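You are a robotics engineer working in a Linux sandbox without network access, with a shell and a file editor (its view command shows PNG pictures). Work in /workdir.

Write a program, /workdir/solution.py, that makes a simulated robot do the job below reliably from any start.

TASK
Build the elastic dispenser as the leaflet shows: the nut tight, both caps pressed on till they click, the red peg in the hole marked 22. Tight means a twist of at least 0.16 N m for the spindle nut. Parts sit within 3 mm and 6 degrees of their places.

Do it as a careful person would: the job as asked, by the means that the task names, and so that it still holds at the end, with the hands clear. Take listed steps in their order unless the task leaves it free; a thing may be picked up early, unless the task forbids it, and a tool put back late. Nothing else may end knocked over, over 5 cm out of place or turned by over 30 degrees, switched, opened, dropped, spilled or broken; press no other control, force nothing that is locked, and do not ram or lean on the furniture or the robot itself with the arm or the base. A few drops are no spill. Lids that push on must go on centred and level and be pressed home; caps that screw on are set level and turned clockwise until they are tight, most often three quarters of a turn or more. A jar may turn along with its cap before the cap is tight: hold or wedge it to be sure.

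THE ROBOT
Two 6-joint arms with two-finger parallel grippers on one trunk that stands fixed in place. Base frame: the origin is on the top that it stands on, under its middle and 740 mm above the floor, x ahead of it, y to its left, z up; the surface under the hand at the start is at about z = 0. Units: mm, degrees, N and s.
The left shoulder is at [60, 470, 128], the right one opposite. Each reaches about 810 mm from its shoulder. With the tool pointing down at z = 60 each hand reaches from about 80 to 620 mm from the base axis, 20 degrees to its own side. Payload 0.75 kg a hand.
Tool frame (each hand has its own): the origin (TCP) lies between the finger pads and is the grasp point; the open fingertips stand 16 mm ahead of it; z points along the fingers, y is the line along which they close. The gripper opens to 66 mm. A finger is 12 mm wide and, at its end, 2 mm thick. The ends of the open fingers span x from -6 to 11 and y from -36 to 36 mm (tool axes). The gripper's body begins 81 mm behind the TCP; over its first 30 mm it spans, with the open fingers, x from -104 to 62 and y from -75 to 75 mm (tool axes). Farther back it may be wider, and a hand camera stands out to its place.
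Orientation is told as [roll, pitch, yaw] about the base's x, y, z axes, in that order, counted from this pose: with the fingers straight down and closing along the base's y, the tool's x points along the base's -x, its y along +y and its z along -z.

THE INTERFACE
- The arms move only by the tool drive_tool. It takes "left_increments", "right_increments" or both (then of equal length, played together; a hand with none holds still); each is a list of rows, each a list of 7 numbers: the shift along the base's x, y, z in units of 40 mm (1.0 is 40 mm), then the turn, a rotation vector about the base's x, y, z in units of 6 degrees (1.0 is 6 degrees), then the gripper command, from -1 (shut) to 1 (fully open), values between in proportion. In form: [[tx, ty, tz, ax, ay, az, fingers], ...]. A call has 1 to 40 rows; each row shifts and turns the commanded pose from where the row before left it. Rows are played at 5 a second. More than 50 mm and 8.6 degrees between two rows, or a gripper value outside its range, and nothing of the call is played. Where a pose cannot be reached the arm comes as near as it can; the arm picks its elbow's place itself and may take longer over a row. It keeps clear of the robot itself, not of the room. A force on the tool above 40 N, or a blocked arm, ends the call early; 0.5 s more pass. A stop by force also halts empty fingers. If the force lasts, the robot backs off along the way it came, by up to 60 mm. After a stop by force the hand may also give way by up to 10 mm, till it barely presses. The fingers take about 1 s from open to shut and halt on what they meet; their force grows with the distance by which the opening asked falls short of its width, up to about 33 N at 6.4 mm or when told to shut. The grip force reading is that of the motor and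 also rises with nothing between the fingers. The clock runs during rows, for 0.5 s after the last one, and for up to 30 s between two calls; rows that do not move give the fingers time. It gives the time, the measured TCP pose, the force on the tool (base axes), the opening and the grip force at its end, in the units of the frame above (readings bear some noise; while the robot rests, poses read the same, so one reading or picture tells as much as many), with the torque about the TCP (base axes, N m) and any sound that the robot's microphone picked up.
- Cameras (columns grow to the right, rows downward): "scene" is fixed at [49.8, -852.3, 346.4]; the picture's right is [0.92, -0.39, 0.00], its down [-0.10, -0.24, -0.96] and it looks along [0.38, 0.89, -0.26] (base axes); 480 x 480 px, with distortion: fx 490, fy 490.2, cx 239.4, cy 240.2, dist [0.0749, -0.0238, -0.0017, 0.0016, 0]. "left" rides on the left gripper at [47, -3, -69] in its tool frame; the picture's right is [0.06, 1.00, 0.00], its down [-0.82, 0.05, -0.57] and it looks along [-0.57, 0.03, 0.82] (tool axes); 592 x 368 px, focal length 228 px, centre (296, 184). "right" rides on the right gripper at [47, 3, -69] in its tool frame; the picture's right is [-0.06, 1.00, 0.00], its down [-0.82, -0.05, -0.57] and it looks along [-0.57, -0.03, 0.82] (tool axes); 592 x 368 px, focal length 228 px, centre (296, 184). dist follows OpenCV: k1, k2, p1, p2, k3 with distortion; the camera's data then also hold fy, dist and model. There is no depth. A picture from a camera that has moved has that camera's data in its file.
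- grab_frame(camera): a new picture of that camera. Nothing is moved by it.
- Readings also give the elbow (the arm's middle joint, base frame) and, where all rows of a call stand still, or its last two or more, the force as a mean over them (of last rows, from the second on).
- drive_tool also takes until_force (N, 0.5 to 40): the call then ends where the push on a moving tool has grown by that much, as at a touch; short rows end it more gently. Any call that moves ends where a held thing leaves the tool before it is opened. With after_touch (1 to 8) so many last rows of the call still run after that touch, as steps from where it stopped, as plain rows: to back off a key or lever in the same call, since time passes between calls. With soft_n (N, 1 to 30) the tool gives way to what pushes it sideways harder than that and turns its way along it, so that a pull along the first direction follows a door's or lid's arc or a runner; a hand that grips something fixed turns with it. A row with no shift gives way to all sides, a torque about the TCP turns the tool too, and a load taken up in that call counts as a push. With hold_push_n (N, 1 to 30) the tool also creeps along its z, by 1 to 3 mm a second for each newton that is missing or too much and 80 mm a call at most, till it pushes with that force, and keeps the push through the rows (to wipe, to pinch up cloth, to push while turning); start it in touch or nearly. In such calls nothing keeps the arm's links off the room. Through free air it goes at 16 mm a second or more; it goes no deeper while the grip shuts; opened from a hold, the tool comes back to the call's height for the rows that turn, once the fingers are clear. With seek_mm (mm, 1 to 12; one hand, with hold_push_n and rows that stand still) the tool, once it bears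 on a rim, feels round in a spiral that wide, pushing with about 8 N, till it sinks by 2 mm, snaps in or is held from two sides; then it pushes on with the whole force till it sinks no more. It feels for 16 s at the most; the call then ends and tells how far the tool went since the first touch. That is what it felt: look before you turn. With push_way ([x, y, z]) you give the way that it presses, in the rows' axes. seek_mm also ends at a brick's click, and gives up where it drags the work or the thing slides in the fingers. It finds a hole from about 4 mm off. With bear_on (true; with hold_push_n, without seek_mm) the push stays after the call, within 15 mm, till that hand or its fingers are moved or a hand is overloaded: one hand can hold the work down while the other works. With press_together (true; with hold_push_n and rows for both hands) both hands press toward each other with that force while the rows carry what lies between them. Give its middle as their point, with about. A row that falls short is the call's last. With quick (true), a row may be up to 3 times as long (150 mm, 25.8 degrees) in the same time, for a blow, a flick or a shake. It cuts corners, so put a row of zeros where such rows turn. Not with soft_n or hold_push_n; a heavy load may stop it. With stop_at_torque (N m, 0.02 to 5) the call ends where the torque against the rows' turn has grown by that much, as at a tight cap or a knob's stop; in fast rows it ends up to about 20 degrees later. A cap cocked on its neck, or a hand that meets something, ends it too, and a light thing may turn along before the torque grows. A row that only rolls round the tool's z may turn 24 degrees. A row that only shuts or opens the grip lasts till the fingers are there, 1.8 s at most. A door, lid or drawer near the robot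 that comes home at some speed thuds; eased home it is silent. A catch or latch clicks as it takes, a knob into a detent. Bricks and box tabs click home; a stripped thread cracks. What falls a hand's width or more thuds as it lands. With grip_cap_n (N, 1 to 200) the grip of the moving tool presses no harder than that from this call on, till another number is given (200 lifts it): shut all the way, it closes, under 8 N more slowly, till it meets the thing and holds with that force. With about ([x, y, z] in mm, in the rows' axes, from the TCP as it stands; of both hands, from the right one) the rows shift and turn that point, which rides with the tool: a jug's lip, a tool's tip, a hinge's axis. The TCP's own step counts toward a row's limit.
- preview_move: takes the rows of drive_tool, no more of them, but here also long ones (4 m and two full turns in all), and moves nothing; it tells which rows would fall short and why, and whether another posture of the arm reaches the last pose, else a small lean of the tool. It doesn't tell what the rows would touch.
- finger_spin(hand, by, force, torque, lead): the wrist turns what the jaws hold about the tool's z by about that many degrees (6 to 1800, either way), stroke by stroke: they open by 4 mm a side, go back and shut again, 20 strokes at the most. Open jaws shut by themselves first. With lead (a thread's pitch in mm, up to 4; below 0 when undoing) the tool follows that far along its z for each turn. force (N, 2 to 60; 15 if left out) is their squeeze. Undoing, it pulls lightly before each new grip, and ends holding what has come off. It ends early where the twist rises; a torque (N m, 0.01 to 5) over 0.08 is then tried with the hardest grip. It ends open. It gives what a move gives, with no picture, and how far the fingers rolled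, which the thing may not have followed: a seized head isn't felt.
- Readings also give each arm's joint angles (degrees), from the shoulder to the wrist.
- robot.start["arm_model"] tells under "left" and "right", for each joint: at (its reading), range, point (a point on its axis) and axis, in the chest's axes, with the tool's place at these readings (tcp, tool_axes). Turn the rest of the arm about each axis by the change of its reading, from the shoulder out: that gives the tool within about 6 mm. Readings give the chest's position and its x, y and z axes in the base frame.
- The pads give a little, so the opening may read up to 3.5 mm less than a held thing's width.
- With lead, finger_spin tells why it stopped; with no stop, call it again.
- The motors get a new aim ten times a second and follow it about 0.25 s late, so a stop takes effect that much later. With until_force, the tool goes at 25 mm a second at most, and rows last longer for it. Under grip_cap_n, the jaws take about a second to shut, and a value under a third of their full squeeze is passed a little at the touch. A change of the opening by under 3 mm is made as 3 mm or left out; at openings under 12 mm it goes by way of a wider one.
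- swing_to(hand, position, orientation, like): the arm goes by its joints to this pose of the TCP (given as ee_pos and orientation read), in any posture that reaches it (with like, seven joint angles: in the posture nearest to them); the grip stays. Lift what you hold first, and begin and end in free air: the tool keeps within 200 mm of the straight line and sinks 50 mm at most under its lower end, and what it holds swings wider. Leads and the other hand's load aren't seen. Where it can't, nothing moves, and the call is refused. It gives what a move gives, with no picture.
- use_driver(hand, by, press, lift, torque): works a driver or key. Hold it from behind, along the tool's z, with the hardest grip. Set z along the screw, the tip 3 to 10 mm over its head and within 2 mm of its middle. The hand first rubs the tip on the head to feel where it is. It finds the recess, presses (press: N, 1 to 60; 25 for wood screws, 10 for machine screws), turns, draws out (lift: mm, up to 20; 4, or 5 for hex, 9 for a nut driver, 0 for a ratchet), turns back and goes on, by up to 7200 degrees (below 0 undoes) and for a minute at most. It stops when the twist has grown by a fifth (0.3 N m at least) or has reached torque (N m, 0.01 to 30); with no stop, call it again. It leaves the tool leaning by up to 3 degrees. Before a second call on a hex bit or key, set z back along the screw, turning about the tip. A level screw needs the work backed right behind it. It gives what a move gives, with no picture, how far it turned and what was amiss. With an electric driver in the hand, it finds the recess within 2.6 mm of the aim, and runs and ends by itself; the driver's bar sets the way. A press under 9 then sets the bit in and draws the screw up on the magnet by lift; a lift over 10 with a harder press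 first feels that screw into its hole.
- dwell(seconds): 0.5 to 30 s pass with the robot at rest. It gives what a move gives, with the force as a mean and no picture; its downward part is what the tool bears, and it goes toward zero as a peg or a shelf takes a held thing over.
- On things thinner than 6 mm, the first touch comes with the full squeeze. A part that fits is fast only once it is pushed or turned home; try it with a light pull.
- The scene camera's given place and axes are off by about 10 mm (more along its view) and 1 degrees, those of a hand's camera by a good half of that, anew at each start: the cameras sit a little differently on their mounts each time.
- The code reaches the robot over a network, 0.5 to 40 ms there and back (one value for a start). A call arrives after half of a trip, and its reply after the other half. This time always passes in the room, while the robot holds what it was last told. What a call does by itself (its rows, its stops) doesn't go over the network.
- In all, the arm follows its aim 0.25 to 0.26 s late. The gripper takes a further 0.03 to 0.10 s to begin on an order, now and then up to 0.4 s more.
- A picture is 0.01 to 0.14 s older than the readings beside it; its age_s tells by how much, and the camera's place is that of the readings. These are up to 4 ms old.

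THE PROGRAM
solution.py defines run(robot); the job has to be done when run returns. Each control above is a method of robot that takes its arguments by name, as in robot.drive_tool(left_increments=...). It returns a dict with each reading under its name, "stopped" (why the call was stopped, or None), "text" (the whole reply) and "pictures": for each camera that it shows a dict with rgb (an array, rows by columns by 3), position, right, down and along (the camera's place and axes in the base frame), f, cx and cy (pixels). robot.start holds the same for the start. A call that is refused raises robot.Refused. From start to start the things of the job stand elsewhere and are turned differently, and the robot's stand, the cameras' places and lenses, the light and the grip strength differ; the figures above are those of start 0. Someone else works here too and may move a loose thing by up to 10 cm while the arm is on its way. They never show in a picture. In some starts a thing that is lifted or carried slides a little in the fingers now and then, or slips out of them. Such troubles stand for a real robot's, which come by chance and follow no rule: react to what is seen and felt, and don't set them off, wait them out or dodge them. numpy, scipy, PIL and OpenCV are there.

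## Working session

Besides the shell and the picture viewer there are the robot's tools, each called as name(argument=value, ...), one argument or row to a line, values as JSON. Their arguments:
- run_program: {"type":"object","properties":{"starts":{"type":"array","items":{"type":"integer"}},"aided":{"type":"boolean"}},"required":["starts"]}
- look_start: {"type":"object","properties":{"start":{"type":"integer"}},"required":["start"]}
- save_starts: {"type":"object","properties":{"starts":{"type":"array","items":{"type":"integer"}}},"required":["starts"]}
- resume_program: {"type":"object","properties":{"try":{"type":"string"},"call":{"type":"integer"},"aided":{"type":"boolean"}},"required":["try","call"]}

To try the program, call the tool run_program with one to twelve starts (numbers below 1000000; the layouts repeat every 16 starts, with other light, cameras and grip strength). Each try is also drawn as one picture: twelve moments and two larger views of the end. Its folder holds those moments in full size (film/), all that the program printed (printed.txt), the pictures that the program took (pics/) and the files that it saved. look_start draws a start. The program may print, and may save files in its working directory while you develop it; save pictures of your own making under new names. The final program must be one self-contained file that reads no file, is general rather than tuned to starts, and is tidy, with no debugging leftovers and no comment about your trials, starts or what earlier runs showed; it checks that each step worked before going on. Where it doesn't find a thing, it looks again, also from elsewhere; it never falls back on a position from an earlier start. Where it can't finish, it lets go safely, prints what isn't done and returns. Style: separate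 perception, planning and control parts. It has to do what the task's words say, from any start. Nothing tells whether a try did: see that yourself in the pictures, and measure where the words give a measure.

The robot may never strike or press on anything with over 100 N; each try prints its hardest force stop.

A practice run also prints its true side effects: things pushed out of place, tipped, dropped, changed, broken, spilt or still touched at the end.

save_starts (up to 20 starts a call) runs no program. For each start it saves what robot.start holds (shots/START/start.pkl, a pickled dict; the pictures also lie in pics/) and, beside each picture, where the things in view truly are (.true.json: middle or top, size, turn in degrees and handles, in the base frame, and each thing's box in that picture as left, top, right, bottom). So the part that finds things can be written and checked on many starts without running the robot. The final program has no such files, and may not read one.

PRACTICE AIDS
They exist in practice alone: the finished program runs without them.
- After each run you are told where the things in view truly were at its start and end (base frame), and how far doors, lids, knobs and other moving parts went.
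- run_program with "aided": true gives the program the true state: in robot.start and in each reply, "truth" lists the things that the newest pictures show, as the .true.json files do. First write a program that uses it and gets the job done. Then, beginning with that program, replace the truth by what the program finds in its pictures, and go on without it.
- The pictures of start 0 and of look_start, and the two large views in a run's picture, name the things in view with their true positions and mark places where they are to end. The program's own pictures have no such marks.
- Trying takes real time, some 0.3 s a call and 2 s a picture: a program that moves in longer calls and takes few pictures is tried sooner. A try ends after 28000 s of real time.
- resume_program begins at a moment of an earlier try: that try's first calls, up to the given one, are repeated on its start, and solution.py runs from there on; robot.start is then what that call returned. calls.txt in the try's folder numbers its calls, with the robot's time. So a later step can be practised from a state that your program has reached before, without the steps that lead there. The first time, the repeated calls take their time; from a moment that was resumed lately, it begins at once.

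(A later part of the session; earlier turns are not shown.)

```bash
cd /workdir && cp -r src tmp/src_v10 && python build.py --final && wc -l solution.py && grep -nE "#D|note\(|keep\(|checkpoint|pickle|open\(|truth|show\(" solution.py; awk 'length>120' solution.py | head; python -c "import ast;ast.parse(open('solution.py').read())" && cat src/00_head.py src/10_geometry.py src/15_kinematics.py src/22_hand.py src/32_calibration.py; grep -n "#" solution.py | grep -v "# ---" | cut -c1-170
```

```text
2125 solution.py
"""Builds the elastic dispenser in the order of its leaflet."""

from collections import namedtuple
from copy import copy
from itertools import islice, product

import cv2
import numpy as np
from scipy.ndimage import distance_transform_edt, gaussian_filter1d
from scipy.optimize import least_squares
from scipy.spatial.transform import Rotation


class Trouble(Exception):
    """A step did not go as it should."""

# ----------------------------------------------------------------------------
# Geometry helpers (4 x 4 poses, mm and radians unless a name says degrees)
# ----------------------------------------------------------------------------

UP = np.array([0.0, 0.0, 1.0])
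# Maps of the table share these cells; rows run along x.
CELL = 2.0
GRID = np.float32([[(x, y, 0) for y in np.arange(-660, 660, CELL)] for x in np.arange(20, 780, CELL)])


def cell_of(points):
    index = np.round((points[..., :2] - GRID[0, 0, :2]) / CELL).astype(int)
    return tuple(np.moveaxis(np.clip(index, 0, np.array(GRID.shape[:2]) - 1), -1, 0))


def unit(v):
    v = np.asarray(v, float)
    return v / np.maximum(np.linalg.norm(v, axis=-1, keepdims=True), 1e-12)


def turn(rotvec):
    return cv2.Rodrigues(np.asarray(rotvec, float))[0]


def turn_of(R):
    return Rotation.from_matrix(R).as_rotvec()


def turn_z(degrees):
    return turn(UP * np.radians(degrees))


def turn_between(a, b):
    """The smallest rotation that takes direction a to direction b."""
    a, b = unit(a), unit(b)
    axis = np.cross(a, b)
    if np.linalg.norm(axis) < 1e-9:
        return np.eye(3) if a @ b > 0 else turn(np.pi * unit(np.cross(a, [0.6, 0.8, 0.1])))
    return turn(unit(axis) * np.arctan2(np.linalg.norm(axis), a @ b))


def pose(R=None, p=(0, 0, 0)):
    T = np.eye(4)
    if R is not None:
        T[:3, :3] = R
    T[:3, 3] = p
    return T


def inverse(T):
    return pose(T[:3, :3].T, -T[:3, :3].T @ T[:3, 3])


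def apply(T, points):
    return np.asarray(points, float) @ T[:3, :3].T + T[:3, 3]


def shifted(T, offset):
    return pose(T[:3, :3], T[:3, 3] + offset)


def small(x):
    """The pose for a shift x[:3] and a rotation vector x[3:]."""
    return pose(turn(x[3:]), x[:3])


def offset_of(T):
    return np.r_[T[:3, 3], turn_of(T[:3, :3])]


def bearing(v):
    return np.degrees(np.arctan2(v[1], v[0]))


def heading(degrees):
    return np.array([np.cos(np.radians(degrees)), np.sin(np.radians(degrees)), 0.0])


def angle_between(a, b):
    return np.degrees(np.arccos(np.clip(unit(a) @ unit(b), -1, 1)))


def gap(a, b):
    """The level distance between two points."""
    return float(np.hypot(a[0] - b[0], a[1] - b[1]))


# ----------------------------------------------------------------------------
# Kinematics of one arm (joint angles in degrees, shoulder to wrist)
# ----------------------------------------------------------------------------

SIDES = ("left", "right")
UPPER_ARM = np.array([60.0, 0.0, 300.0])
FOREARM = 300.0
WRIST_TO_TOOL = 199.7
TOOL_DOWN = np.diag([-1.0, 1.0, -1.0])
TOOL_IN_WRIST = np.array([[0.0, 0.0, 1.0], [0.0, 1.0, 0.0], [-1.0, 0.0, 0.0]])


def tool_turn(yaw, tilt=0.0):
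    """The tool pointing down and leaning its fingers by tilt toward the bearing yaw."""
    return turn_z(yaw) @ turn([0, -np.radians(tilt), 0]) @ TOOL_DOWN


class Kinematics:
    def __init__(self, side):
        self.sign = 1.0 if side == "right" else -1.0
        self.shoulder = np.array([60.0, -470.0 * self.sign, 128.0])

    def forward(self, joints):
        swing, shoulder, elbow, roll, pitch, spin = np.radians(joints)
        upper = turn([0, 0, self.sign * swing]) @ turn([0, shoulder, 0])
        fore = upper @ turn([0, elbow - np.pi / 2, 0])
        hand = fore @ turn([self.sign * roll, 0, 0]) @ turn([0, pitch, 0]) @ turn([self.sign * spin, 0, 0])
        point = self.shoulder + upper @ UPPER_ARM + FOREARM * fore[:, 0] + WRIST_TO_TOOL * hand[:, 0]
        return pose(hand @ TOOL_IN_WRIST, point)

    def wrist(self, tool):
        return tool[:3, 3] - WRIST_TO_TOOL * tool[:3, 2] - self.shoulder

    def stretch(self, tool):
        """The distance from the shoulder to the wrist."""
        return float(np.linalg.norm(self.wrist(tool)))

    def sag(self, joints):
        """How far the joints give under the arm's own weight."""
        return np.array([0.0, 0.1 + 0.0027 * np.hypot(*self.wrist(self.forward(joints))[:2]), 0.6, 0.0, -0.3, 0.0])

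    def backward(self, tool):
        """The joint angles with the elbow up and the wrist bent down."""
        wrist, upper = self.wrist(tool), np.linalg.norm(UPPER_ARM)
        span = min(np.linalg.norm(wrist), upper + FOREARM - 0.5)
        crook = np.arctan2(UPPER_ARM[0], UPPER_ARM[2])
        bend = np.arccos((span ** 2 - upper ** 2 - FOREARM ** 2) / (2 * upper * FOREARM))
        lean = np.arctan2(np.hypot(*wrist[:2]), wrist[2])
        shoulder = lean - np.arctan2(FOREARM * np.sin(bend), upper + FOREARM * np.cos(bend)) - crook
        swing, elbow = np.arctan2(wrist[1], wrist[0]), bend + crook
        fore = turn([0, 0, swing]) @ turn([0, shoulder + elbow - np.pi / 2, 0])
        M = fore.T @ tool[:3, :3] @ TOOL_IN_WRIST.T
        roll, spin = np.arctan2(M[1, 0], -M[2, 0]), np.arctan2(M[0, 1], M[0, 2])
        pitch = np.arccos(np.clip(M[0, 0], -1, 1))
        return np.degrees([self.sign * swing, shoulder, elbow, self.sign * roll, pitch, self.sign * spin])


# The hand, in the tool's frame; a finger's y counts outward from its pad.
FULL_OPEN = 66.0
GRIP_POINT = np.array([2.5, 0.0, 10.0])
FINGERTIPS = pose(p=(3.0, 0.0, 15.7))
FINGER_EDGES = (((7.13, -0.07, 15.64), (-1.43, -0.12, 15.59), (0, -1, 1), 8),
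                ((-1.43, -0.12, 15.59), (-18.08, 4.5, -30), (-1, -1, 0), 40),
                ((8.41, 1.86, 15.64), (15.54, 17.33, -20), (1, 1, 0), 30))
FINGER_HULLS = (np.array([(7.2, -0.1, 15.7), (-1.5, -0.1, 15.7), (8.5, 1.9, 15.7), (-1.5, 1.9, 15.7),
                          (15.6, 17.4, -20), (-18.1, 4.5, -30), (17.5, 6.5, -36), (18, 24, -36),
                          (-28, 7, -58), (-28, 30, -58)]),
                np.array([(19, 6.5, -36), (19, 90, -36), (20, 6.5, -59), (22, 90, -59), (-28, 7, -58)]))


def both_fingers(points, opening):
    return [(np.asarray(points, float) + [0, opening / 2, 0]) * [1, side, 1] for side in (1, -1)]


def hand_points(opening):
    """Points on the outside of fingers, camera and gripper; those far from the tips have room added."""
    sections = np.array([(15.7, -1.5, 8.5, 0, 2), (-20, -15.5, 16.6, 3, 18.5), (-36, -22, 20, 4, 26),
                         (-58, -31, 23, 5, 38), (-76, -33, 25, 0, 46)])
    finger = []
    for z in np.r_[15.7:0:-2, 0:-76:-5]:
        x0, x1, y0, y1 = (np.interp(-z, -sections[:, 0], column) for column in sections.T[1:])
        finger += list(product(np.linspace(x0, x1, 5), np.linspace(y0, y1, 3), [z]))
    camera = product(np.linspace(30, 67, 6), np.linspace(-26, 26, 7), (-54, -76))
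    body = product(np.linspace(-108, 66, 18), np.linspace(-79, 79, 16), (-77,))
    back = product((-108, -60, 0, 66), np.linspace(-79, 79, 7), (-115, -170))
    return np.concatenate(both_fingers(finger, opening) + [list(camera), list(body), list(back)])


def camera_mount(side):
    """Where a hand's camera is meant to sit."""
    sign = 1.0 if side == "left" else -1.0
    along = unit([-0.574, 0.0345 * sign, 0.818])
    down = unit(np.cross(along, [0.06 * sign, 0.998, 0.0]))
    return pose(np.c_[np.cross(down, along), down, along], [47.0, -3.0 * sign, -68.5])


class FingerOutline:
    """The edges of the fingers that their own camera sees, as a shape to be fitted."""

    pale = False

    def __init__(self, opening):
        rows = []
        for start, end, out, count in FINGER_EDGES:
            for (a, b), side in zip(both_fingers([start, end], opening), (1, -1)):
                points = a + np.linspace(0.1, 0.9, count)[:, None] * (b - a)
                rows.append((points, np.tile(unit(b - a), (count, 1)), np.tile(unit(out) * [1, side, 1], (count, 1))))
        self.rows = [np.concatenate(column) for column in zip(*rows)]

    def edges(self, eye):
        count = len(self.rows[0])
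        return (*self.rows, np.full(count, "dark", object), np.ones(count, bool))


# ----------------------------------------------------------------------------
# Perception: the base, and where hands and cameras truly are
# ----------------------------------------------------------------------------

DEGREES = np.array([1, 1, 1, *np.radians([1, 1, 1])])
WORST_MISFIT = 7.5


def base_guesses(view):
    """Rough places of the base, from patches like its yellow rule with the green plate beside them."""
    green, guesses = view.tint("green"), []
    for pixels in view.blobs("warm", 600, 20000):
        centre, size, angle = cv2.minAreaRect(view.on_level(pixels, BOARD_TOP + RULE_TOP - 2)[:, :2].astype(np.float32))
        if not (130 < max(size) < 350 and 16 < min(size) < 55):
            continue
        turns = [pose(turn_z(angle + 90 * (size[1] > size[0]) + half), [*centre, BOARD_TOP]) for half in (0, 180)]
        beside = [(u, v, PLATE_TOP) for u in (-40, 0, 40) for v in (35, 50)]
        place = max(turns, key=lambda place: np.median(view.sample(green, view.project(apply(place, beside))[None])))
        missing = max(0.0, 145 - max(size) / 2)
        for along in ((0.0,) if missing < 20 else (-missing, missing)):
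            guess = place @ pose(p=(along, 57, 0))
            if all(np.abs(guess - known)[:2, 3].max() > 12 or guess[:3, 0] @ known[:3, 0] < 0 for known in guesses):
                guesses.append(guess)
    return guesses


def fit_base(view, guess, doubt, others=(), pivot=None):
    """The base's fit in one view; its many parallel edges ask for a narrow search before wider ones."""
    best = None
    for widest in (3, 6, 12, 20):
        reaches = [reach for reach in (20, 12, 8, 6, 3, 2, 1.5, 1.5) if reach <= widest]
        fit = fit_shape(BASE, [view], guess, doubt, reaches, others, pivot)
        best = fit if best is None or fit.support > best.support + 0.03 else best
        if best.support > 0.85:
            break
    return best


def find_base(view, expected=None):
    """The best fit of the base in one view, free in all six directions, or None."""
    doubt = (20, 20, 20, 5, 5, 5)
    fits = [fit_shape(BASE, [view], guess, doubt, (20, 12, 8, 5, 3, 2, 1.5, 1.5)) for guess in base_guesses(view)[:8]]
    fits += [] if expected is None else [fit_base(view, expected, doubt)]
    fits = [fit for fit in fits if fit.support > 0.6 and fit.count > 150 and abs(fit.place[2, 3] - BOARD_TOP) < 60
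            and angle_between(fit.place[:3, 2], UP) < 16]
    return max(fits, key=lambda fit: fit.support * fit.count, default=None)


def flat_on_board(place):
    return pose(turn_z(bearing(place[:3, 0])), [*place[:2, 3], BOARD_TOP])


def whitener(weight, floor):
    """Scales the errors of a fit by what the picture tells, but trusts it no better than floor."""
    covariance = 2.0 * np.linalg.inv(weight + 1e-6 * np.eye(6)) + np.diag((floor * DEGREES) ** 2)
    return np.linalg.cholesky(np.linalg.inv(covariance)).T


class Calibration:
    """The errors of each arm, and the base's place, from pictures of base and fingers.

    An arm's errors are its joints' offsets and the misplacements of its camera and of its shoulder.
    """

    DOUBT = np.array([(2.0, 0.5, 0.5, 3.0, 3.0, 3.0), (4.0, 4.0, 9.0, 0.6, 0.6, 0.6), (3.0, 3.0, 3.0, 0.5, 0.8, 0.1)])

    def __init__(self):
        self.chains = {side: Kinematics(side) for side in SIDES}
        self.greys = {side: np.zeros(3) for side in SIDES}
        self.forget()

    def forget(self):
        self.errors = {side: np.zeros((3, 6)) for side in SIDES}
        self.base = None
        self.base_sightings, self.finger_sightings = [], []

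    def stand(self, side):
        shoulder = pose(p=self.chains[side].shoulder)
        return shoulder @ small(self.errors[side][2] * DEGREES) @ inverse(shoulder)

    def tool(self, side, joints):
        return self.stand(side) @ self.chains[side].forward(joints + self.errors[side][0])

    def joints(self, side, tool):
        """The readings at which the tool truly has this pose."""
        return self.chains[side].backward(inverse(self.stand(side)) @ tool) - self.errors[side][0]

    def mount(self, side):
        return camera_mount(side) @ small(self.errors[side][1] * DEGREES)

    def learn(self, views):
        """Learns from views of the base by one empty, open hand; tells whether they were enough and agree."""
        if not self.learn_fingers(views):
            return False
        left = [view for view in views if not self.learn_base(view)]
        left = [view for view in left if not self.learn_base(view)]
        count = len(views) - len(left)
        base, fingers = (np.linalg.norm(np.reshape(misfits, (-1, 6)), axis=1) for misfits in self.misfits())
        note(f"misfits {base.round(1)} {fingers.round(1)}", 1)  #D
        return count >= 4 and max(np.percentile(base[-count:], 75), fingers[-1]) < WORST_MISFIT

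    def learn_fingers(self, views):
        """Fits the fingers' outline; in the median of the pictures only they stay sharp."""
        side, outline, best = views[0].side, FingerOutline(views[0].opening), None
        median = View(dict(views[0].picture, rgb=np.median([view.rgb for view in views], 0)), camera_mount(side))
        for steps in sorted(product(range(-3, 4), repeat=3), key=np.linalg.norm):
            start = pose(p=median.camera[:3, :3] @ np.multiply(steps, (4, 4, 8)))
            fit = fit_shape(outline, [median], np.eye(4), (5, 5, 8, 0.7, 0.7, 0.7), (20, 12, 8, 5, 3, 2, 1.5),
                            start=start)
            best = fit if best is None or fit.support > best.support else best
            if best.support > 0.98:
                break
        if best.support < 0.85:
            return False
        scale = whitener(best.weight, np.array([0.1, 0.1, 0.1, 0.15, 0.15, 0.15]))
        self.finger_sightings.append((side, inverse(median.camera) @ best.place, scale))
        self.solve()
        return True

    def learn_base(self, view):
        """Fits the base in a view; tells whether it was found."""
        view.locate(self)
        fit = find_base(view, self.base)
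        if fit is None:
            return False
        if self.base is None:
            self.base = flat_on_board(fit.place)
        scale = whitener(fit.weight, np.array([0.3, 0.3, 0.3, 0.1, 0.1, 0.1]))
        self.base_sightings.append((view.side, view.joints, inverse(view.camera) @ fit.place, scale))
        self.solve()
        return True

    def misfits(self):
        base = [scale @ offset_of(inverse(self.tool(side, joints) @ self.mount(side) @ seen) @ self.base)
                for side, joints, seen, scale in self.base_sightings]
        fingers = [scale @ offset_of(inverse(self.mount(side) @ seen)) for side, seen, scale in self.finger_sightings]
        return base, fingers

    def solve(self):
        def residuals(x):
            errors = x[3:].reshape(2, 3, 6)
            self.errors = dict(zip(SIDES, errors))
            if self.base is not None:
                self.base = pose(turn_z(x[2]), [x[0], x[1], BOARD_TOP])
            base, fingers = self.misfits()
            tamed = [misfit / (1 + misfit @ misfit / 40) ** 0.25 for misfit in base + fingers]
            return np.concatenate(tamed + [(errors / self.DOUBT).ravel(), 1e-3 * (x[:3] - place)])

        place = np.zeros(3) if self.base is None else np.r_[self.base[:2, 3], bearing(self.base[:3, 0])]
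        start = np.concatenate([place] + [self.errors[side].ravel() for side in SIDES])
        residuals(least_squares(residuals, start, method="lm", xtol=1e-5, ftol=1e-4).x)


class HandView(View):
    """A picture of a hand camera, with the fingers masked out."""

    def __init__(self, picture, side, joints, opening, calibration):
        super().__init__(picture, None)
        self.side, self.joints, self.opening = side, joints, opening
        self.locate(calibration)

    def locate(self, calibration):
        """Places the camera as the calibration now has it."""
        self.tool, self.grey = calibration.tool(self.side, self.joints), calibration.greys[self.side]
        self.camera = self.tool @ calibration.mount(self.side)
        self.mask([apply(self.tool, finger) for hull in FINGER_HULLS for finger in both_fingers(hull, self.opening)])
19:# Geometry helpers (4 x 4 poses, mm and radians unless a name says degrees)
23:# Maps of the table share these cells; rows run along x.
106:# Kinematics of one arm (joint angles in degrees, shoulder to wrist)
163:# Shapes: the kit's parts as cylinders, boxes and holes, each in its own frame
306:# The base's frame lies under its middle; u runs along the rule from 0 to 26, v away from it.
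324:# The board's frame lies on the table under its middle, with x away from the robot.
335:# A kind of part: its shape; its hue against the board's (logarithms of red to green and of
336:# green to blue); its width between the fingers and the height at which they take it;
337:# and, in the base's frame, its seats and the height at which its close fit begins.
378:# The radii under which a part counts as small and over which it counts as large.
383:# The hand, in the tool's frame; a finger's y counts outward from its pad.
441:# Perception: colours, edges and the fit of a shape to pictures
445:# What sets a colour off from its surroundings, as weights of the logarithms of red, green and blue.
632:# Perception: the base, and where hands and cameras truly are
799:# Perception: the board and the parts
1119:# Planning
1211:# A way to move a part: the arm, the tool's pose for the pick, the part's poses of which one is
1212:# to be reached, and whether those are its seat.
1455:# Control: one arm
1633:# Control: looking about
1637:# Distance, spin, outward and sideways lean, and the aim's shift toward the arm.
1640:# How far ahead, and how far to the arm's side of the base.
1642:# What tells one round of looks from the next: further distance, spin and shift to the side.
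1785:# Control: handling the parts
2038:# Control: the job
```

run_program(
  starts=[400,401,402,403,404,405,406,407,408,410,411,412],
)

```text
start 400: the program ran to its end; ended at 1550 s after 872 calls; force stops 0; side effects: none; picture: runs/043_start400/film.png
truly, at the start (base frame, mm): dispenser base middle [354.0, 21.0, 49.0], turned -90.0 degrees; brake washer middle [494.0, 156.0, 23.0], turned -90.0 degrees; reel turntable middle [203.0, 261.0, 33.0], turned 77.0 degrees; elastic roll middle [498.0, 324.0, 29.0], turned -114.0 degrees; reel cover middle [456.0, -335.0, 22.0], turned 14.0 degrees; guide roller middle [486.0, -175.0, 24.0], turned -4.0 degrees; guide roller middle [426.0, 208.0, 24.0], turned -87.0 degrees; guide roller middle [478.0, -132.0, 24.0], turned -94.0 degrees; bridge plate middle [255.0, -233.0, 27.0], turned -90.0 degrees; length peg middle [529.0, 70.0, 30.0], turned -141.0 degrees; spindle nut middle [378.0, -206.0, 20.0], turned -179.0 degrees; pin cap middle [312.0, -338.0, 21.0], turned 111.0 degrees; pin cap middle [320.0, -242.0, 21.0], turned -32.0 degrees; dispenser kit board middle [479.0, 21.0, 14.0], turned -90.0 degrees; dispenser leaflet middle [662.0, 20.0, 145.0], turned -90.0 degrees; red scrunchie middle [360.0, 464.0, 14.0], its own corners [[337.0, 480.0, 14.0], [340.0, 444.0, 13.0], [384.0, 446.0, 13.0], [383.0, 480.0, 14.0]], 71% lying open
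truly, at the end (base frame, mm): dispenser base middle [353.0, 21.0, 49.0], turned -90.0 degrees; reel turntable middle [372.0, 112.0, 52.0], turned 89.0 degrees; elastic roll middle [372.0, 111.0, 53.0], turned -144.0 degrees; reel cover middle [372.0, 111.0, 59.0], turned -165.0 degrees; guide roller middle [387.0, -54.0, 38.0], turned 36.0 degrees; guide roller middle [365.0, -84.0, 38.0], turned -124.0 degrees; guide roller middle [365.0, -24.0, 38.0], turned -77.0 degrees; bridge plate middle [377.0, -53.0, 53.0], turned -90.0 degrees; length peg middle [300.0, -63.0, 45.0], turned -169.0 degrees; spindle nut middle [372.0, 111.0, 83.0], turned 155.0 degrees; pin cap middle [365.0, -84.0, 65.0], turned 132.0 degrees; pin cap middle [365.0, -24.0, 65.0], turned -20.0 degrees; teal scrunchie middle [235.0, -408.0, 14.0], its own corners [[222.0, -383.0, 15.0], [211.0, -425.0, 13.0], [255.0, -428.0, 13.0], [248.0, -382.0, 14.0]], 71% lying open; small dish middle [235.0, -450.0, 5.0], turned -90.0 degrees; brown hair claw middle [235.0, -492.0, 19.0], turned -82.0 degrees; red scrunchie middle [360.0, 464.0, 14.0], its own corners [[337.0, 480.0, 14.0], [340.0, 444.0, 13.0], [384.0, 446.0, 13.0], [383.0, 480.0, 14.0]], 71% lying open
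The dispenser is built.

start 401: the program ran to its end; ended at 1676 s after 868 calls; force stops 0; side effects: none; picture: runs/043_start401/film.png
truly, at the start (base frame, mm): dispenser base middle [360.0, 30.0, 49.0], turned -90.0 degrees; brake washer middle [500.0, 165.0, 23.0], turned -90.0 degrees; reel turntable middle [279.0, 351.0, 33.0], turned 108.0 degrees; elastic roll middle [472.0, 273.0, 29.0], turned -7.0 degrees; reel cover middle [460.0, -206.0, 22.0], turned 8.0 degrees; guide roller middle [493.0, -65.0, 24.0], turned -23.0 degrees; guide roller middle [517.0, -115.0, 24.0], turned -6.0 degrees; guide roller middle [500.0, -21.0, 24.0], turned -90.0 degrees; bridge plate middle [263.0, -225.0, 27.0], turned -90.0 degrees; length peg middle [462.0, 65.0, 30.0], turned 77.0 degrees; spindle nut middle [355.0, -170.0, 20.0], turned -90.0 degrees; pin cap middle [374.0, -302.0, 21.0], turned 61.0 degrees; pin cap middle [371.0, -365.0, 9.0], turned 57.0 degrees; dispenser kit board middle [485.0, 30.0, 14.0], turned -90.0 degrees; teal scrunchie middle [235.0, -408.0, 14.0], its own corners [[222.0, -383.0, 15.0], [211.0, -425.0, 13.0], [255.0, -428.0, 13.0], [248.0, -382.0, 14.0]], 71% lying open; dispenser leaflet middle [669.0, 30.0, 145.0], turned -90.0 degrees
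truly, at the end (base frame, mm): dispenser base middle [359.0, 31.0, 49.0], turned -89.0 degrees; reel turntable middle [376.0, 121.0, 52.0], turned 87.0 degrees; elastic roll middle [376.0, 122.0, 53.0], turned -26.0 degrees; reel cover middle [376.0, 122.0, 59.0], turned -1.0 degrees; guide roller middle [393.0, -43.0, 38.0], turned -22.0 degrees; guide roller middle [372.0, -73.0, 38.0], turned -47.0 degrees; guide roller middle [371.0, -13.0, 38.0], turned -130.0 degrees; bridge plate middle [382.0, -44.0, 53.0], turned -89.0 degrees; length peg middle [307.0, -54.0, 45.0], turned 86.0 degrees; spindle nut middle [376.0, 121.0, 83.0], turned -93.0 degrees; pin cap middle [371.0, -14.0, 65.0], turned 79.0 degrees; pin cap middle [372.0, -74.0, 65.0], turned 98.0 degrees; teal scrunchie middle [235.0, -408.0, 14.0], its own corners [[222.0, -383.0, 15.0], [211.0, -425.0, 13.0], [255.0, -428.0, 13.0], [248.0, -382.0, 14.0]], 71% lying open; small dish middle [235.0, -450.0, 5.0], turned -90.0 degrees; brown hair claw middle [235.0, -492.0, 19.0], turned -82.0 degrees; red scrunchie middle [360.0, 464.0, 14.0], its own corners [[337.0, 480.0, 14.0], [340.0, 444.0, 13.0], [384.0, 446.0, 13.0], [383.0, 480.0, 14.0]], 71% lying open
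The dispenser is built.

start 402: the program ran to its end; ended at 1475 s after 817 calls; force stops 0; side effects: none; picture: runs/043_start402/film.png
truly, at the start (base frame, mm): dispenser base middle [352.0, -3.0, 49.0], turned -88.0 degrees; brake washer middle [500.0, 115.0, 23.0], turned -90.0 degrees; reel turntable middle [286.0, 284.0, 33.0], turned -73.0 degrees; elastic roll middle [484.0, 290.0, 29.0], turned 161.0 degrees; reel cover middle [457.0, -320.0, 22.0], turned -74.0 degrees; guide roller middle [508.0, 24.0, 24.0], turned 83.0 degrees; guide roller middle [510.0, -27.0, 24.0], turned 31.0 degrees; guide roller middle [461.0, -95.0, 24.0], turned -70.0 degrees; bridge plate middle [263.0, -275.0, 27.0], turned -90.0 degrees; length peg middle [463.0, -213.0, 30.0], turned 12.0 degrees; spindle nut middle [330.0, -279.0, 20.0], turned 76.0 degrees; pin cap middle [364.0, -347.0, 21.0], turned 119.0 degrees; pin cap middle [328.0, -403.0, 9.0], turned 119.0 degrees; dispenser kit board middle [485.0, -20.0, 14.0], turned -90.0 degrees; teal scrunchie middle [235.0, -458.0, 14.0], its own corners [[222.0, -433.0, 15.0], [211.0, -475.0, 13.0], [255.0, -478.0, 13.0], [248.0, -432.0, 14.0]], 71% lying open; dispenser leaflet middle [669.0, -20.0, 145.0], turned -90.0 degrees
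truly, at the end (base frame, mm): dispenser base middle [351.0, -3.0, 49.0], turned -87.0 degrees; reel turntable middle [365.0, 87.0, 52.0], turned -81.0 degrees; elastic roll middle [365.0, 87.0, 53.0], turned 44.0 degrees; reel cover middle [365.0, 87.0, 59.0], turned 18.0 degrees; guide roller middle [368.0, -107.0, 38.0], turned 95.0 degrees; guide roller middle [389.0, -76.0, 38.0], turned -67.0 degrees; guide roller middle [365.0, -47.0, 38.0], turned -29.0 degrees; bridge plate middle [378.0, -77.0, 53.0], turned -87.0 degrees; length peg middle [303.0, -90.0, 45.0], turned 53.0 degrees; spindle nut middle [365.0, 88.0, 83.0], turned 100.0 degrees; pin cap middle [368.0, -107.0, 65.0], turned 112.0 degrees; teal scrunchie middle [235.0, -458.0, 14.0], its own corners [[222.0, -433.0, 15.0], [211.0, -475.0, 13.0], [255.0, -478.0, 13.0], [248.0, -432.0, 14.0]], 71% lying open; small dish middle [235.0, -500.0, 5.0], turned -90.0 degrees; brown hair claw middle [235.0, -542.0, 19.0], turned -82.0 degrees; red scrunchie middle [360.0, 414.0, 14.0], its own corners [[337.0, 430.0, 14.0], [340.0, 394.0, 13.0], [384.0, 396.0, 13.0], [383.0, 430.0, 14.0]], 71% lying open; pink hair claw middle [360.0, 496.0, 19.0], turned -90.0 degrees
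guide roller: the guide roller is not where it was
The dispenser is built.

start 403: the program ran to its end; ended at 1488 s after 811 calls; force stops 0; side effects: none; picture: runs/043_start403/film.png
truly, at the start (base frame, mm): dispenser base middle [360.0, 80.0, 49.0], turned -90.0 degrees; brake washer middle [500.0, 215.0, 23.0], turned -90.0 degrees; reel turntable middle [180.0, 309.0, 30.0], turned -109.0 degrees; elastic roll middle [414.0, 422.0, 29.0], turned 4.0 degrees; reel cover middle [476.0, -252.0, 22.0], turned -25.0 degrees; guide roller middle [468.0, 268.0, 24.0], turned 159.0 degrees; guide roller middle [409.0, 296.0, 24.0], turned 36.0 degrees; guide roller middle [532.0, 49.0, 24.0], turned 163.0 degrees; bridge plate middle [263.0, -175.0, 27.0], turned -90.0 degrees; length peg middle [457.0, 169.0, 30.0], turned 113.0 degrees; spindle nut middle [323.0, -302.0, 8.0], turned -170.0 degrees; pin cap middle [348.0, -131.0, 21.0], turned 21.0 degrees; pin cap middle [383.0, -227.0, 21.0], turned -113.0 degrees; dispenser kit board middle [485.0, 80.0, 14.0], turned -90.0 degrees; teal scrunchie middle [235.0, -358.0, 14.0], its own corners [[222.0, -333.0, 15.0], [211.0, -375.0, 13.0], [255.0, -378.0, 13.0], [248.0, -332.0, 14.0]], 71% lying open; dispenser leaflet middle [669.0, 80.0, 145.0], turned -90.0 degrees
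truly, at the end (base frame, mm): dispenser base middle [360.0, 80.0, 49.0], turned -90.0 degrees; reel turntable middle [378.0, 170.0, 52.0], turned 179.0 degrees; elastic roll middle [377.0, 170.0, 53.0], turned -116.0 degrees; reel cover middle [378.0, 170.0, 59.0], turned -24.0 degrees; guide roller middle [372.0, -25.0, 38.0], turned -33.0 degrees; guide roller middle [372.0, 35.0, 38.0], turned 163.0 degrees; bridge plate middle [382.0, 4.0, 53.0], turned -90.0 degrees; length peg middle [307.0, -5.0, 45.0], turned 83.0 degrees; spindle nut middle [377.0, 170.0, 83.0], turned 132.0 degrees; pin cap middle [372.0, 35.0, 65.0], turned 35.0 degrees; pin cap middle [372.0, -25.0, 65.0], turned -93.0 degrees; brown hair claw middle [235.0, -442.0, 19.0], turned -82.0 degrees; teal scrunchie middle [235.0, -358.0, 14.0], its own corners [[222.0, -333.0, 15.0], [211.0, -375.0, 13.0], [255.0, -378.0, 13.0], [248.0, -332.0, 14.0]], 71% lying open; small dish middle [235.0, -400.0, 5.0], turned -90.0 degrees; red scrunchie middle [360.0, 514.0, 14.0], its own corners [[337.0, 530.0, 14.0], [340.0, 494.0, 13.0], [384.0, 496.0, 13.0], [383.0, 530.0, 14.0]], 71% lying open; pink hair claw middle [360.0, 596.0, 19.0], turned -90.0 degrees
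The dispenser is built.

start 404: the program ran to its end; ended at 1837 s after 961 calls; force stops 0; side effects: none; picture: runs/043_start404/film.png
truly, at the start (base frame, mm): dispenser base middle [336.0, 47.0, 49.0], turned -73.0 degrees; brake washer middle [500.0, 165.0, 23.0], turned -90.0 degrees; reel turntable middle [259.0, 317.0, 33.0], turned -118.0 degrees; elastic roll middle [492.0, 343.0, 29.0], turned 41.0 degrees; reel cover middle [503.0, -275.0, 22.0], turned 143.0 degrees; guide roller middle [432.0, -151.0, 24.0], turned 39.0 degrees; guide roller middle [500.0, 37.0, 24.0], turned -90.0 degrees; guide roller middle [504.0, -132.0, 24.0], turned -173.0 degrees; bridge plate middle [263.0, -225.0, 27.0], turned -90.0 degrees; length peg middle [483.0, 109.0, 30.0], turned -52.0 degrees; spindle nut middle [371.0, -329.0, 20.0], turned 57.0 degrees; pin cap middle [312.0, -360.0, 9.0], turned 146.0 degrees; pin cap middle [362.0, -230.0, 21.0], turned -166.0 degrees; dispenser kit board middle [485.0, 30.0, 14.0], turned -90.0 degrees; teal scrunchie middle [235.0, -408.0, 14.0], its own corners [[222.0, -383.0, 15.0], [211.0, -425.0, 13.0], [255.0, -428.0, 13.0], [248.0, -382.0, 14.0]], 71% lying open; dispenser leaflet middle [669.0, 30.0, 145.0], turned -90.0 degrees
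truly, at the end (base frame, mm): dispenser base middle [332.0, 50.0, 49.0], turned -71.0 degrees; reel turntable middle [320.0, 141.0, 52.0], turned 173.0 degrees; elastic roll middle [320.0, 141.0, 53.0], turned 10.0 degrees; reel cover middle [319.0, 142.0, 59.0], turned 143.0 degrees; guide roller middle [358.0, 11.0, 38.0], turned -111.0 degrees; guide roller middle [377.0, -45.0, 38.0], turned 176.0 degrees; bridge plate middle [378.0, -13.0, 53.0], turned -71.0 degrees; length peg middle [310.0, -47.0, 45.0], turned -72.0 degrees; spindle nut middle [320.0, 141.0, 83.0], turned 109.0 degrees; pin cap middle [377.0, -46.0, 65.0], turned 166.0 degrees; pin cap middle [358.0, 11.0, 65.0], turned -147.0 degrees; teal scrunchie middle [235.0, -408.0, 14.0], its own corners [[222.0, -383.0, 15.0], [211.0, -425.0, 13.0], [255.0, -428.0, 13.0], [248.0, -382.0, 14.0]], 71% lying open; small dish middle [235.0, -450.0, 5.0], turned -90.0 degrees; brown hair claw middle [235.0, -492.0, 19.0], turned -82.0 degrees; red scrunchie middle [360.0, 464.0, 14.0], its own corners [[337.0, 480.0, 14.0], [340.0, 444.0, 13.0], [384.0, 446.0, 13.0], [383.0, 480.0, 14.0]], 71% lying open; pink hair claw middle [360.0, 546.0, 19.0], turned -90.0 degrees
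turntable: the turntable is not where it was
The dispenser is built.

start 405: the program ran to its end; ended at 1360 s after 740 calls; force stops 0; side effects: none; picture: runs/043_start405/film.png
truly, at the start (base frame, mm): dispenser base middle [347.0, -75.0, 49.0], turned -90.0 degrees; brake washer middle [485.0, 61.0, 23.0], turned -90.0 degrees; reel turntable middle [255.0, 162.0, 33.0], turned -99.0 degrees; elastic roll middle [413.0, 208.0, 29.0], turned 101.0 degrees; reel cover middle [496.0, -398.0, 22.0], turned -114.0 degrees; guide roller middle [498.0, -35.0, 24.0], turned -100.0 degrees; guide roller middle [445.0, -257.0, 24.0], turned -110.0 degrees; guide roller middle [521.0, -159.0, 24.0], turned -122.0 degrees; bridge plate middle [252.0, -331.0, 27.0], turned -90.0 degrees; length peg middle [452.0, -99.0, 30.0], turned 152.0 degrees; spindle nut middle [358.0, -450.0, 10.0], turned -25.0 degrees; pin cap middle [314.0, -331.0, 21.0], turned 146.0 degrees; pin cap middle [301.0, -422.0, 21.0], turned 163.0 degrees; dispenser kit board middle [472.0, -74.0, 14.0], turned -90.0 degrees; teal scrunchie middle [235.0, -508.0, 14.0], its own corners [[222.0, -483.0, 15.0], [211.0, -525.0, 13.0], [255.0, -528.0, 13.0], [248.0, -482.0, 14.0]], 71% lying open; dispenser leaflet middle [655.0, -72.0, 145.0], turned -90.0 degrees
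truly, at the end (base frame, mm): dispenser base middle [345.0, -75.0, 49.0], turned -89.0 degrees; reel turntable middle [362.0, 16.0, 52.0], turned -98.0 degrees; elastic roll middle [361.0, 16.0, 53.0], turned 11.0 degrees; reel cover middle [362.0, 16.0, 59.0], turned -63.0 degrees; guide roller middle [359.0, -180.0, 38.0], turned -99.0 degrees; guide roller middle [359.0, -119.0, 38.0], turned -59.0 degrees; guide roller middle [381.0, -149.0, 38.0], turned -39.0 degrees; bridge plate middle [369.0, -150.0, 53.0], turned -89.0 degrees; length peg middle [294.0, -160.0, 45.0], turned 164.0 degrees; spindle nut middle [362.0, 16.0, 83.0], turned 84.0 degrees; pin cap middle [358.0, -119.0, 65.0], turned 167.0 degrees; pin cap middle [359.0, -179.0, 65.0], turned -166.0 degrees; teal scrunchie middle [235.0, -508.0, 14.0], its own corners [[222.0, -483.0, 15.0], [211.0, -525.0, 13.0], [255.0, -528.0, 13.0], [248.0, -482.0, 14.0]], 71% lying open; small dish middle [235.0, -550.0, 5.0], turned -90.0 degrees; red scrunchie middle [360.0, 364.0, 14.0], its own corners [[337.0, 380.0, 14.0], [340.0, 344.0, 13.0], [384.0, 346.0, 13.0], [383.0, 380.0, 14.0]], 71% lying open; brown hair claw middle [235.0, -592.0, 19.0], turned -82.0 degrees
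The dispenser is built.

start 406: the program ran to its end; ended at 1453 s after 819 calls; force stops 0; side effects: none; picture: runs/043_start406/film.png
truly, at the start (base frame, mm): dispenser base middle [355.0, 30.0, 49.0], turned -91.0 degrees; brake washer middle [498.0, 162.0, 23.0], turned -91.0 degrees; reel turntable middle [285.0, 287.0, 33.0], turned -91.0 degrees; elastic roll middle [487.0, 366.0, 29.0], turned -170.0 degrees; reel cover middle [421.0, -341.0, 20.0], turned 80.0 degrees; guide roller middle [511.0, 48.0, 24.0], turned -127.0 degrees; guide roller middle [525.0, -119.0, 24.0], turned 17.0 degrees; guide roller middle [490.0, -48.0, 24.0], turned 45.0 degrees; bridge plate middle [252.0, -223.0, 27.0], turned -91.0 degrees; length peg middle [459.0, -103.0, 30.0], turned 153.0 degrees; spindle nut middle [358.0, -168.0, 20.0], turned 56.0 degrees; pin cap middle [312.0, -239.0, 21.0], turned -79.0 degrees; pin cap middle [307.0, -201.0, 21.0], turned 164.0 degrees; dispenser kit board middle [480.0, 28.0, 14.0], turned -91.0 degrees; teal scrunchie middle [235.0, -408.0, 14.0], its own corners [[222.0, -383.0, 15.0], [211.0, -425.0, 13.0], [255.0, -428.0, 13.0], [248.0, -382.0, 14.0]], 71% lying open; small dish middle [235.0, -450.0, 5.0], turned -90.0 degrees
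truly, at the end (base frame, mm): dispenser base middle [352.0, 33.0, 49.0], turned -90.0 degrees; reel turntable middle [370.0, 123.0, 52.0], turned -100.0 degrees; elastic roll middle [370.0, 123.0, 53.0], turned 150.0 degrees; reel cover middle [370.0, 123.0, 59.0], turned 21.0 degrees; guide roller middle [386.0, -42.0, 38.0], turned -145.0 degrees; guide roller middle [364.0, -72.0, 38.0], turned 75.0 degrees; guide roller middle [364.0, -12.0, 38.0], turned 84.0 degrees; bridge plate middle [375.0, -43.0, 53.0], turned -90.0 degrees; spindle nut middle [369.0, 123.0, 83.0], turned 57.0 degrees; pin cap middle [364.0, -72.0, 65.0], turned -67.0 degrees; pin cap middle [364.0, -12.0, 65.0], turned 174.0 degrees; teal scrunchie middle [235.0, -408.0, 14.0], its own corners [[222.0, -383.0, 15.0], [211.0, -425.0, 13.0], [255.0, -428.0, 13.0], [248.0, -382.0, 14.0]], 71% lying open; brown hair claw middle [235.0, -492.0, 19.0], turned -82.0 degrees; small dish middle [235.0, -450.0, 5.0], turned -90.0 degrees; red scrunchie middle [360.0, 464.0, 14.0], its own corners [[337.0, 480.0, 14.0], [340.0, 444.0, 13.0], [384.0, 446.0, 13.0], [383.0, 480.0, 14.0]], 71% lying open; pink hair claw middle [360.0, 546.0, 19.0], turned -90.0 degrees
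The dispenser is built.

start 407: the program ran to its end; ended at 1509 s after 809 calls; force stops 0; side effects: none; picture: runs/043_start407/film.png
truly, at the start (base frame, mm): dispenser base middle [329.0, 16.0, 49.0], turned 91.0 degrees; brake washer middle [480.0, 161.0, 23.0], turned -88.0 degrees; reel turntable middle [233.0, 268.0, 33.0], turned 111.0 degrees; elastic roll middle [382.0, 358.0, 29.0], turned 20.0 degrees; reel cover middle [446.0, -299.0, 22.0], turned -151.0 degrees; guide roller middle [402.0, 213.0, 24.0], turned 45.0 degrees; guide roller middle [485.0, 243.0, 24.0], turned -84.0 degrees; guide roller middle [526.0, -23.0, 24.0], turned 20.0 degrees; bridge plate middle [260.0, -239.0, 27.0], turned -88.0 degrees; length peg middle [533.0, -179.0, 30.0], turned -162.0 degrees; spindle nut middle [350.0, -180.0, 20.0], turned -88.0 degrees; pin cap middle [348.0, -336.0, 21.0], turned -95.0 degrees; pin cap middle [310.0, -315.0, 21.0], turned -131.0 degrees; dispenser kit board middle [471.0, 25.0, 14.0], turned -88.0 degrees; dispenser leaflet middle [654.0, 33.0, 145.0], turned -88.0 degrees; red scrunchie middle [360.0, 464.0, 14.0], its own corners [[337.0, 480.0, 14.0], [340.0, 444.0, 13.0], [384.0, 446.0, 13.0], [383.0, 480.0, 14.0]], 71% lying open
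truly, at the end (base frame, mm): dispenser base middle [329.0, 16.0, 49.0], turned 91.0 degrees; reel turntable middle [313.0, -74.0, 52.0], turned 44.0 degrees; elastic roll middle [313.0, -75.0, 53.0], turned 12.0 degrees; reel cover middle [313.0, -76.0, 59.0], turned -110.0 degrees; guide roller middle [316.0, 61.0, 38.0], turned 26.0 degrees; guide roller middle [293.0, 91.0, 38.0], turned -144.0 degrees; bridge plate middle [304.0, 91.0, 53.0], turned 91.0 degrees; length peg middle [380.0, 102.0, 45.0], turned -170.0 degrees; spindle nut middle [313.0, -74.0, 83.0], turned -69.0 degrees; pin cap middle [315.0, 121.0, 65.0], turned -74.0 degrees; pin cap middle [316.0, 61.0, 65.0], turned 2.0 degrees; teal scrunchie middle [235.0, -408.0, 14.0], its own corners [[222.0, -383.0, 15.0], [211.0, -425.0, 13.0], [255.0, -428.0, 13.0], [248.0, -382.0, 14.0]], 71% lying open; brown hair claw middle [235.0, -492.0, 19.0], turned -82.0 degrees; small dish middle [235.0, -450.0, 5.0], turned -90.0 degrees; red scrunchie middle [360.0, 464.0, 14.0], its own corners [[337.0, 480.0, 14.0], [340.0, 444.0, 13.0], [384.0, 446.0, 13.0], [383.0, 480.0, 14.0]], 71% lying open; pink hair claw middle [360.0, 546.0, 19.0], turned -90.0 degrees
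The dispenser is built.

start 408: the program ran to its end; ended at 1424 s after 777 calls; force stops 0; side effects: none; picture: runs/043_start408/film.png
truly, at the start (base frame, mm): dispenser base middle [360.0, -20.0, 49.0], turned -90.0 degrees; brake washer middle [500.0, 115.0, 23.0], turned -90.0 degrees; reel turntable middle [247.0, 281.0, 33.0], turned -49.0 degrees; elastic roll middle [446.0, 265.0, 29.0], turned 28.0 degrees; reel cover middle [468.0, -304.0, 22.0], turned 170.0 degrees; guide roller middle [490.0, 58.0, 24.0], turned 88.0 degrees; guide roller middle [327.0, 177.0, 24.0], turned -24.0 degrees; guide roller middle [469.0, -60.0, 24.0], turned 151.0 degrees; bridge plate middle [263.0, -275.0, 27.0], turned -90.0 degrees; length peg middle [518.0, -66.0, 30.0], turned -44.0 degrees; spindle nut middle [325.0, -257.0, 20.0], turned 89.0 degrees; pin cap middle [308.0, -329.0, 21.0], turned -73.0 degrees; pin cap middle [305.0, -397.0, 9.0], turned -112.0 degrees; dispenser kit board middle [485.0, -20.0, 14.0], turned -90.0 degrees; teal scrunchie middle [235.0, -458.0, 14.0], its own corners [[222.0, -433.0, 15.0], [211.0, -475.0, 13.0], [255.0, -478.0, 13.0], [248.0, -432.0, 14.0]], 71% lying open; dispenser leaflet middle [669.0, -20.0, 145.0], turned -90.0 degrees
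truly, at the end (base frame, mm): dispenser base middle [360.0, -20.0, 49.0], turned -90.0 degrees; reel turntable middle [378.0, 69.0, 52.0], turned 44.0 degrees; elastic roll middle [378.0, 69.0, 53.0], turned 8.0 degrees; reel cover middle [377.0, 70.0, 59.0], turned -105.0 degrees; guide roller middle [394.0, -96.0, 38.0], turned 108.0 degrees; guide roller middle [372.0, -125.0, 38.0], turned -65.0 degrees; guide roller middle [372.0, -65.0, 38.0], turned -158.0 degrees; bridge plate middle [383.0, -95.0, 53.0], turned -90.0 degrees; length peg middle [308.0, -105.0, 45.0], turned -23.0 degrees; spindle nut middle [378.0, 70.0, 83.0], turned 166.0 degrees; pin cap middle [372.0, -65.0, 65.0], turned -54.0 degrees; pin cap middle [372.0, -125.0, 65.0], turned -161.0 degrees; teal scrunchie middle [235.0, -458.0, 14.0], its own corners [[222.0, -433.0, 15.0], [211.0, -475.0, 13.0], [255.0, -478.0, 13.0], [248.0, -432.0, 14.0]], 71% lying open; small dish middle [235.0, -500.0, 5.0], turned -90.0 degrees; brown hair claw middle [235.0, -542.0, 19.0], turned -82.0 degrees; red scrunchie middle [360.0, 414.0, 14.0], its own corners [[337.0, 430.0, 14.0], [340.0, 394.0, 13.0], [384.0, 396.0, 13.0], [383.0, 430.0, 14.0]], 71% lying open
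The dispenser is built.

start 410: the program ran to its end; ended at 1583 s after 861 calls; force stops 0; side effects: none; picture: runs/043_start410/film.png
truly, at the start (base frame, mm): dispenser base middle [359.0, 20.0, 49.0], turned -89.0 degrees; brake washer middle [497.0, 157.0, 23.0], turned -89.0 degrees; reel turntable middle [263.0, 289.0, 33.0], turned 87.0 degrees; elastic roll middle [476.0, 314.0, 29.0], turned -10.0 degrees; reel cover middle [486.0, -249.0, 22.0], turned 31.0 degrees; guide roller middle [490.0, 24.0, 24.0], turned 147.0 degrees; guide roller middle [469.0, -141.0, 24.0], turned -60.0 degrees; guide roller middle [472.0, -51.0, 24.0], turned -177.0 degrees; bridge plate middle [265.0, -236.0, 27.0], turned -89.0 degrees; length peg middle [538.0, -120.0, 30.0], turned 103.0 degrees; spindle nut middle [365.0, -333.0, 20.0], turned 108.0 degrees; pin cap middle [311.0, -188.0, 21.0], turned 159.0 degrees; pin cap middle [333.0, -266.0, 21.0], turned -154.0 degrees; dispenser kit board middle [484.0, 22.0, 14.0], turned -89.0 degrees; teal scrunchie middle [235.0, -408.0, 14.0], its own corners [[222.0, -383.0, 15.0], [211.0, -425.0, 13.0], [255.0, -428.0, 13.0], [248.0, -382.0, 14.0]], 71% lying open; dispenser leaflet middle [667.0, 24.0, 145.0], turned -89.0 degrees
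truly, at the end (base frame, mm): dispenser base middle [356.0, 21.0, 49.0], turned -88.0 degrees; reel turntable middle [370.0, 112.0, 52.0], turned 76.0 degrees; elastic roll middle [370.0, 112.0, 53.0], turned -37.0 degrees; reel cover middle [369.0, 111.0, 59.0], turned 173.0 degrees; guide roller middle [371.0, -83.0, 38.0], turned 180.0 degrees; guide roller middle [392.0, -53.0, 38.0], turned -8.0 degrees; guide roller middle [369.0, -23.0, 38.0], turned -124.0 degrees; bridge plate middle [381.0, -53.0, 53.0], turned -88.0 degrees; length peg middle [306.0, -65.0, 45.0], turned 143.0 degrees; spindle nut middle [371.0, 112.0, 83.0], turned 109.0 degrees; pin cap middle [371.0, -83.0, 66.0], turned 25.0 degrees; pin cap middle [369.0, -23.0, 65.0], turned -141.0 degrees; teal scrunchie middle [235.0, -408.0, 14.0], its own corners [[222.0, -383.0, 15.0], [211.0, -425.0, 13.0], [255.0, -428.0, 13.0], [248.0, -382.0, 14.0]], 71% lying open; brown hair claw middle [235.0, -492.0, 19.0], turned -82.0 degrees; small dish middle [235.0, -450.0, 5.0], turned -90.0 degrees; red scrunchie middle [360.0, 464.0, 14.0], its own corners [[337.0, 480.0, 14.0], [340.0, 444.0, 13.0], [384.0, 446.0, 13.0], [383.0, 480.0, 14.0]], 71% lying open
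pin cap: the right arm was stopped: stopped in row 7 (right hand): the held thing left the tool; the commanded pose is now the measured one
The dispenser is built.

start 411: the program ran to its end; ended at 1497 s after 831 calls; force stops 0; side effects: none; picture: runs/043_start411/film.png
truly, at the start (base frame, mm): dispenser base middle [351.0, -25.0, 49.0], turned -91.0 degrees; brake washer middle [494.0, 107.0, 23.0], turned -91.0 degrees; reel turntable middle [278.0, 255.0, 33.0], turned -103.0 degrees; elastic roll middle [447.0, 268.0, 29.0], turned 92.0 degrees; reel cover middle [504.0, -336.0, 22.0], turned 93.0 degrees; guide roller middle [489.0, 164.0, 24.0], turned 179.0 degrees; guide roller middle [524.0, -203.0, 24.0], turned 144.0 degrees; guide roller middle [519.0, -68.0, 24.0], turned 153.0 degrees; bridge plate middle [249.0, -278.0, 27.0], turned -91.0 degrees; length peg middle [498.0, -112.0, 30.0], turned 92.0 degrees; spindle nut middle [335.0, -271.0, 20.0], turned 138.0 degrees; pin cap middle [307.0, -357.0, 21.0], turned -70.0 degrees; pin cap middle [345.0, -378.0, 21.0], turned -133.0 degrees; dispenser kit board middle [476.0, -27.0, 14.0], turned -91.0 degrees; teal scrunchie middle [235.0, -458.0, 14.0], its own corners [[222.0, -433.0, 15.0], [211.0, -475.0, 13.0], [255.0, -478.0, 13.0], [248.0, -432.0, 14.0]], 71% lying open; dispenser leaflet middle [660.0, -31.0, 145.0], turned -91.0 degrees
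truly, at the end (base frame, mm): dispenser base middle [351.0, -25.0, 49.0], turned -91.0 degrees; reel turntable middle [371.0, 65.0, 52.0], turned -118.0 degrees; elastic roll middle [371.0, 64.0, 53.0], turned 71.0 degrees; reel cover middle [370.0, 64.0, 59.0], turned -178.0 degrees; guide roller middle [361.0, -130.0, 38.0], turned 115.0 degrees; guide roller middle [363.0, -70.0, 38.0], turned -148.0 degrees; bridge plate middle [372.0, -101.0, 53.0], turned -91.0 degrees; length peg middle [297.0, -108.0, 45.0], turned 101.0 degrees; spindle nut middle [371.0, 65.0, 83.0], turned 175.0 degrees; pin cap middle [363.0, -70.0, 65.0], turned -69.0 degrees; pin cap middle [361.0, -130.0, 65.0], turned -105.0 degrees; teal scrunchie middle [235.0, -458.0, 14.0], its own corners [[222.0, -433.0, 15.0], [211.0, -475.0, 13.0], [255.0, -478.0, 13.0], [248.0, -432.0, 14.0]], 71% lying open; small dish middle [235.0, -500.0, 5.0], turned -90.0 degrees; brown hair claw middle [235.0, -542.0, 19.0], turned -82.0 degrees; red scrunchie middle [360.0, 414.0, 14.0], its own corners [[337.0, 430.0, 14.0], [340.0, 394.0, 13.0], [384.0, 396.0, 13.0], [383.0, 430.0, 14.0]], 71% lying open; pink hair claw middle [360.0, 496.0, 19.0], turned -90.0 degrees
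pin cap: the pin cap is not where it was
The dispenser is built.

start 412: the program ran to its end; ended at 1742 s after 941 calls; force stops 0; side effects: none; picture: runs/043_start412/film.png
truly, at the start (base frame, mm): dispenser base middle [360.0, 30.0, 49.0], turned -90.0 degrees; brake washer middle [500.0, 165.0, 23.0], turned -90.0 degrees; reel turntable middle [190.0, 269.0, 32.0], turned -71.0 degrees; elastic roll middle [458.0, 362.0, 29.0], turned 96.0 degrees; reel cover middle [481.0, -298.0, 22.0], turned -49.0 degrees; guide roller middle [461.0, 18.0, 24.0], turned 102.0 degrees; guide roller middle [476.0, -173.0, 24.0], turned 138.0 degrees; guide roller middle [526.0, -99.0, 24.0], turned 85.0 degrees; bridge plate middle [263.0, -225.0, 27.0], turned -90.0 degrees; length peg middle [483.0, 95.0, 30.0], turned -157.0 degrees; spindle nut middle [362.0, -210.0, 20.0], turned 84.0 degrees; pin cap middle [364.0, -351.0, 9.0], turned -7.0 degrees; pin cap middle [332.0, -324.0, 21.0], turned -84.0 degrees; dispenser kit board middle [485.0, 30.0, 14.0], turned -90.0 degrees; dispenser leaflet middle [669.0, 30.0, 145.0], turned -90.0 degrees; teal scrunchie middle [235.0, -408.0, 14.0], its own corners [[222.0, -383.0, 15.0], [211.0, -425.0, 13.0], [255.0, -428.0, 13.0], [248.0, -382.0, 14.0]], 71% lying open
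truly, at the end (base frame, mm): dispenser base middle [358.0, 31.0, 49.0], turned -89.0 degrees; reel turntable middle [375.0, 121.0, 52.0], turned 40.0 degrees; elastic roll middle [374.0, 121.0, 53.0], turned 66.0 degrees; reel cover middle [374.0, 122.0, 59.0], turned -49.0 degrees; guide roller middle [370.0, -14.0, 38.0], turned 158.0 degrees; guide roller middle [371.0, -74.0, 38.0], turned 149.0 degrees; guide roller middle [393.0, -43.0, 38.0], turned 176.0 degrees; bridge plate middle [382.0, -43.0, 53.0], turned -89.0 degrees; length peg middle [306.0, -55.0, 45.0], turned 173.0 degrees; spindle nut middle [375.0, 121.0, 83.0], turned 91.0 degrees; pin cap middle [372.0, -74.0, 65.0], turned -46.0 degrees; pin cap middle [371.0, -14.0, 65.0], turned -64.0 degrees; teal scrunchie middle [235.0, -408.0, 14.0], its own corners [[222.0, -383.0, 15.0], [211.0, -425.0, 13.0], [255.0, -428.0, 13.0], [248.0, -382.0, 14.0]], 71% lying open; brown hair claw middle [235.0, -492.0, 19.0], turned -82.0 degrees; small dish middle [235.0, -450.0, 5.0], turned -90.0 degrees; red scrunchie middle [360.0, 464.0, 14.0], its own corners [[337.0, 480.0, 14.0], [340.0, 444.0, 13.0], [384.0, 446.0, 13.0], [383.0, 480.0, 14.0]], 71% lying open
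brake washer: the brake washer could not be held level
guide roller: the guide roller is not where it was
The dispenser is built.
```

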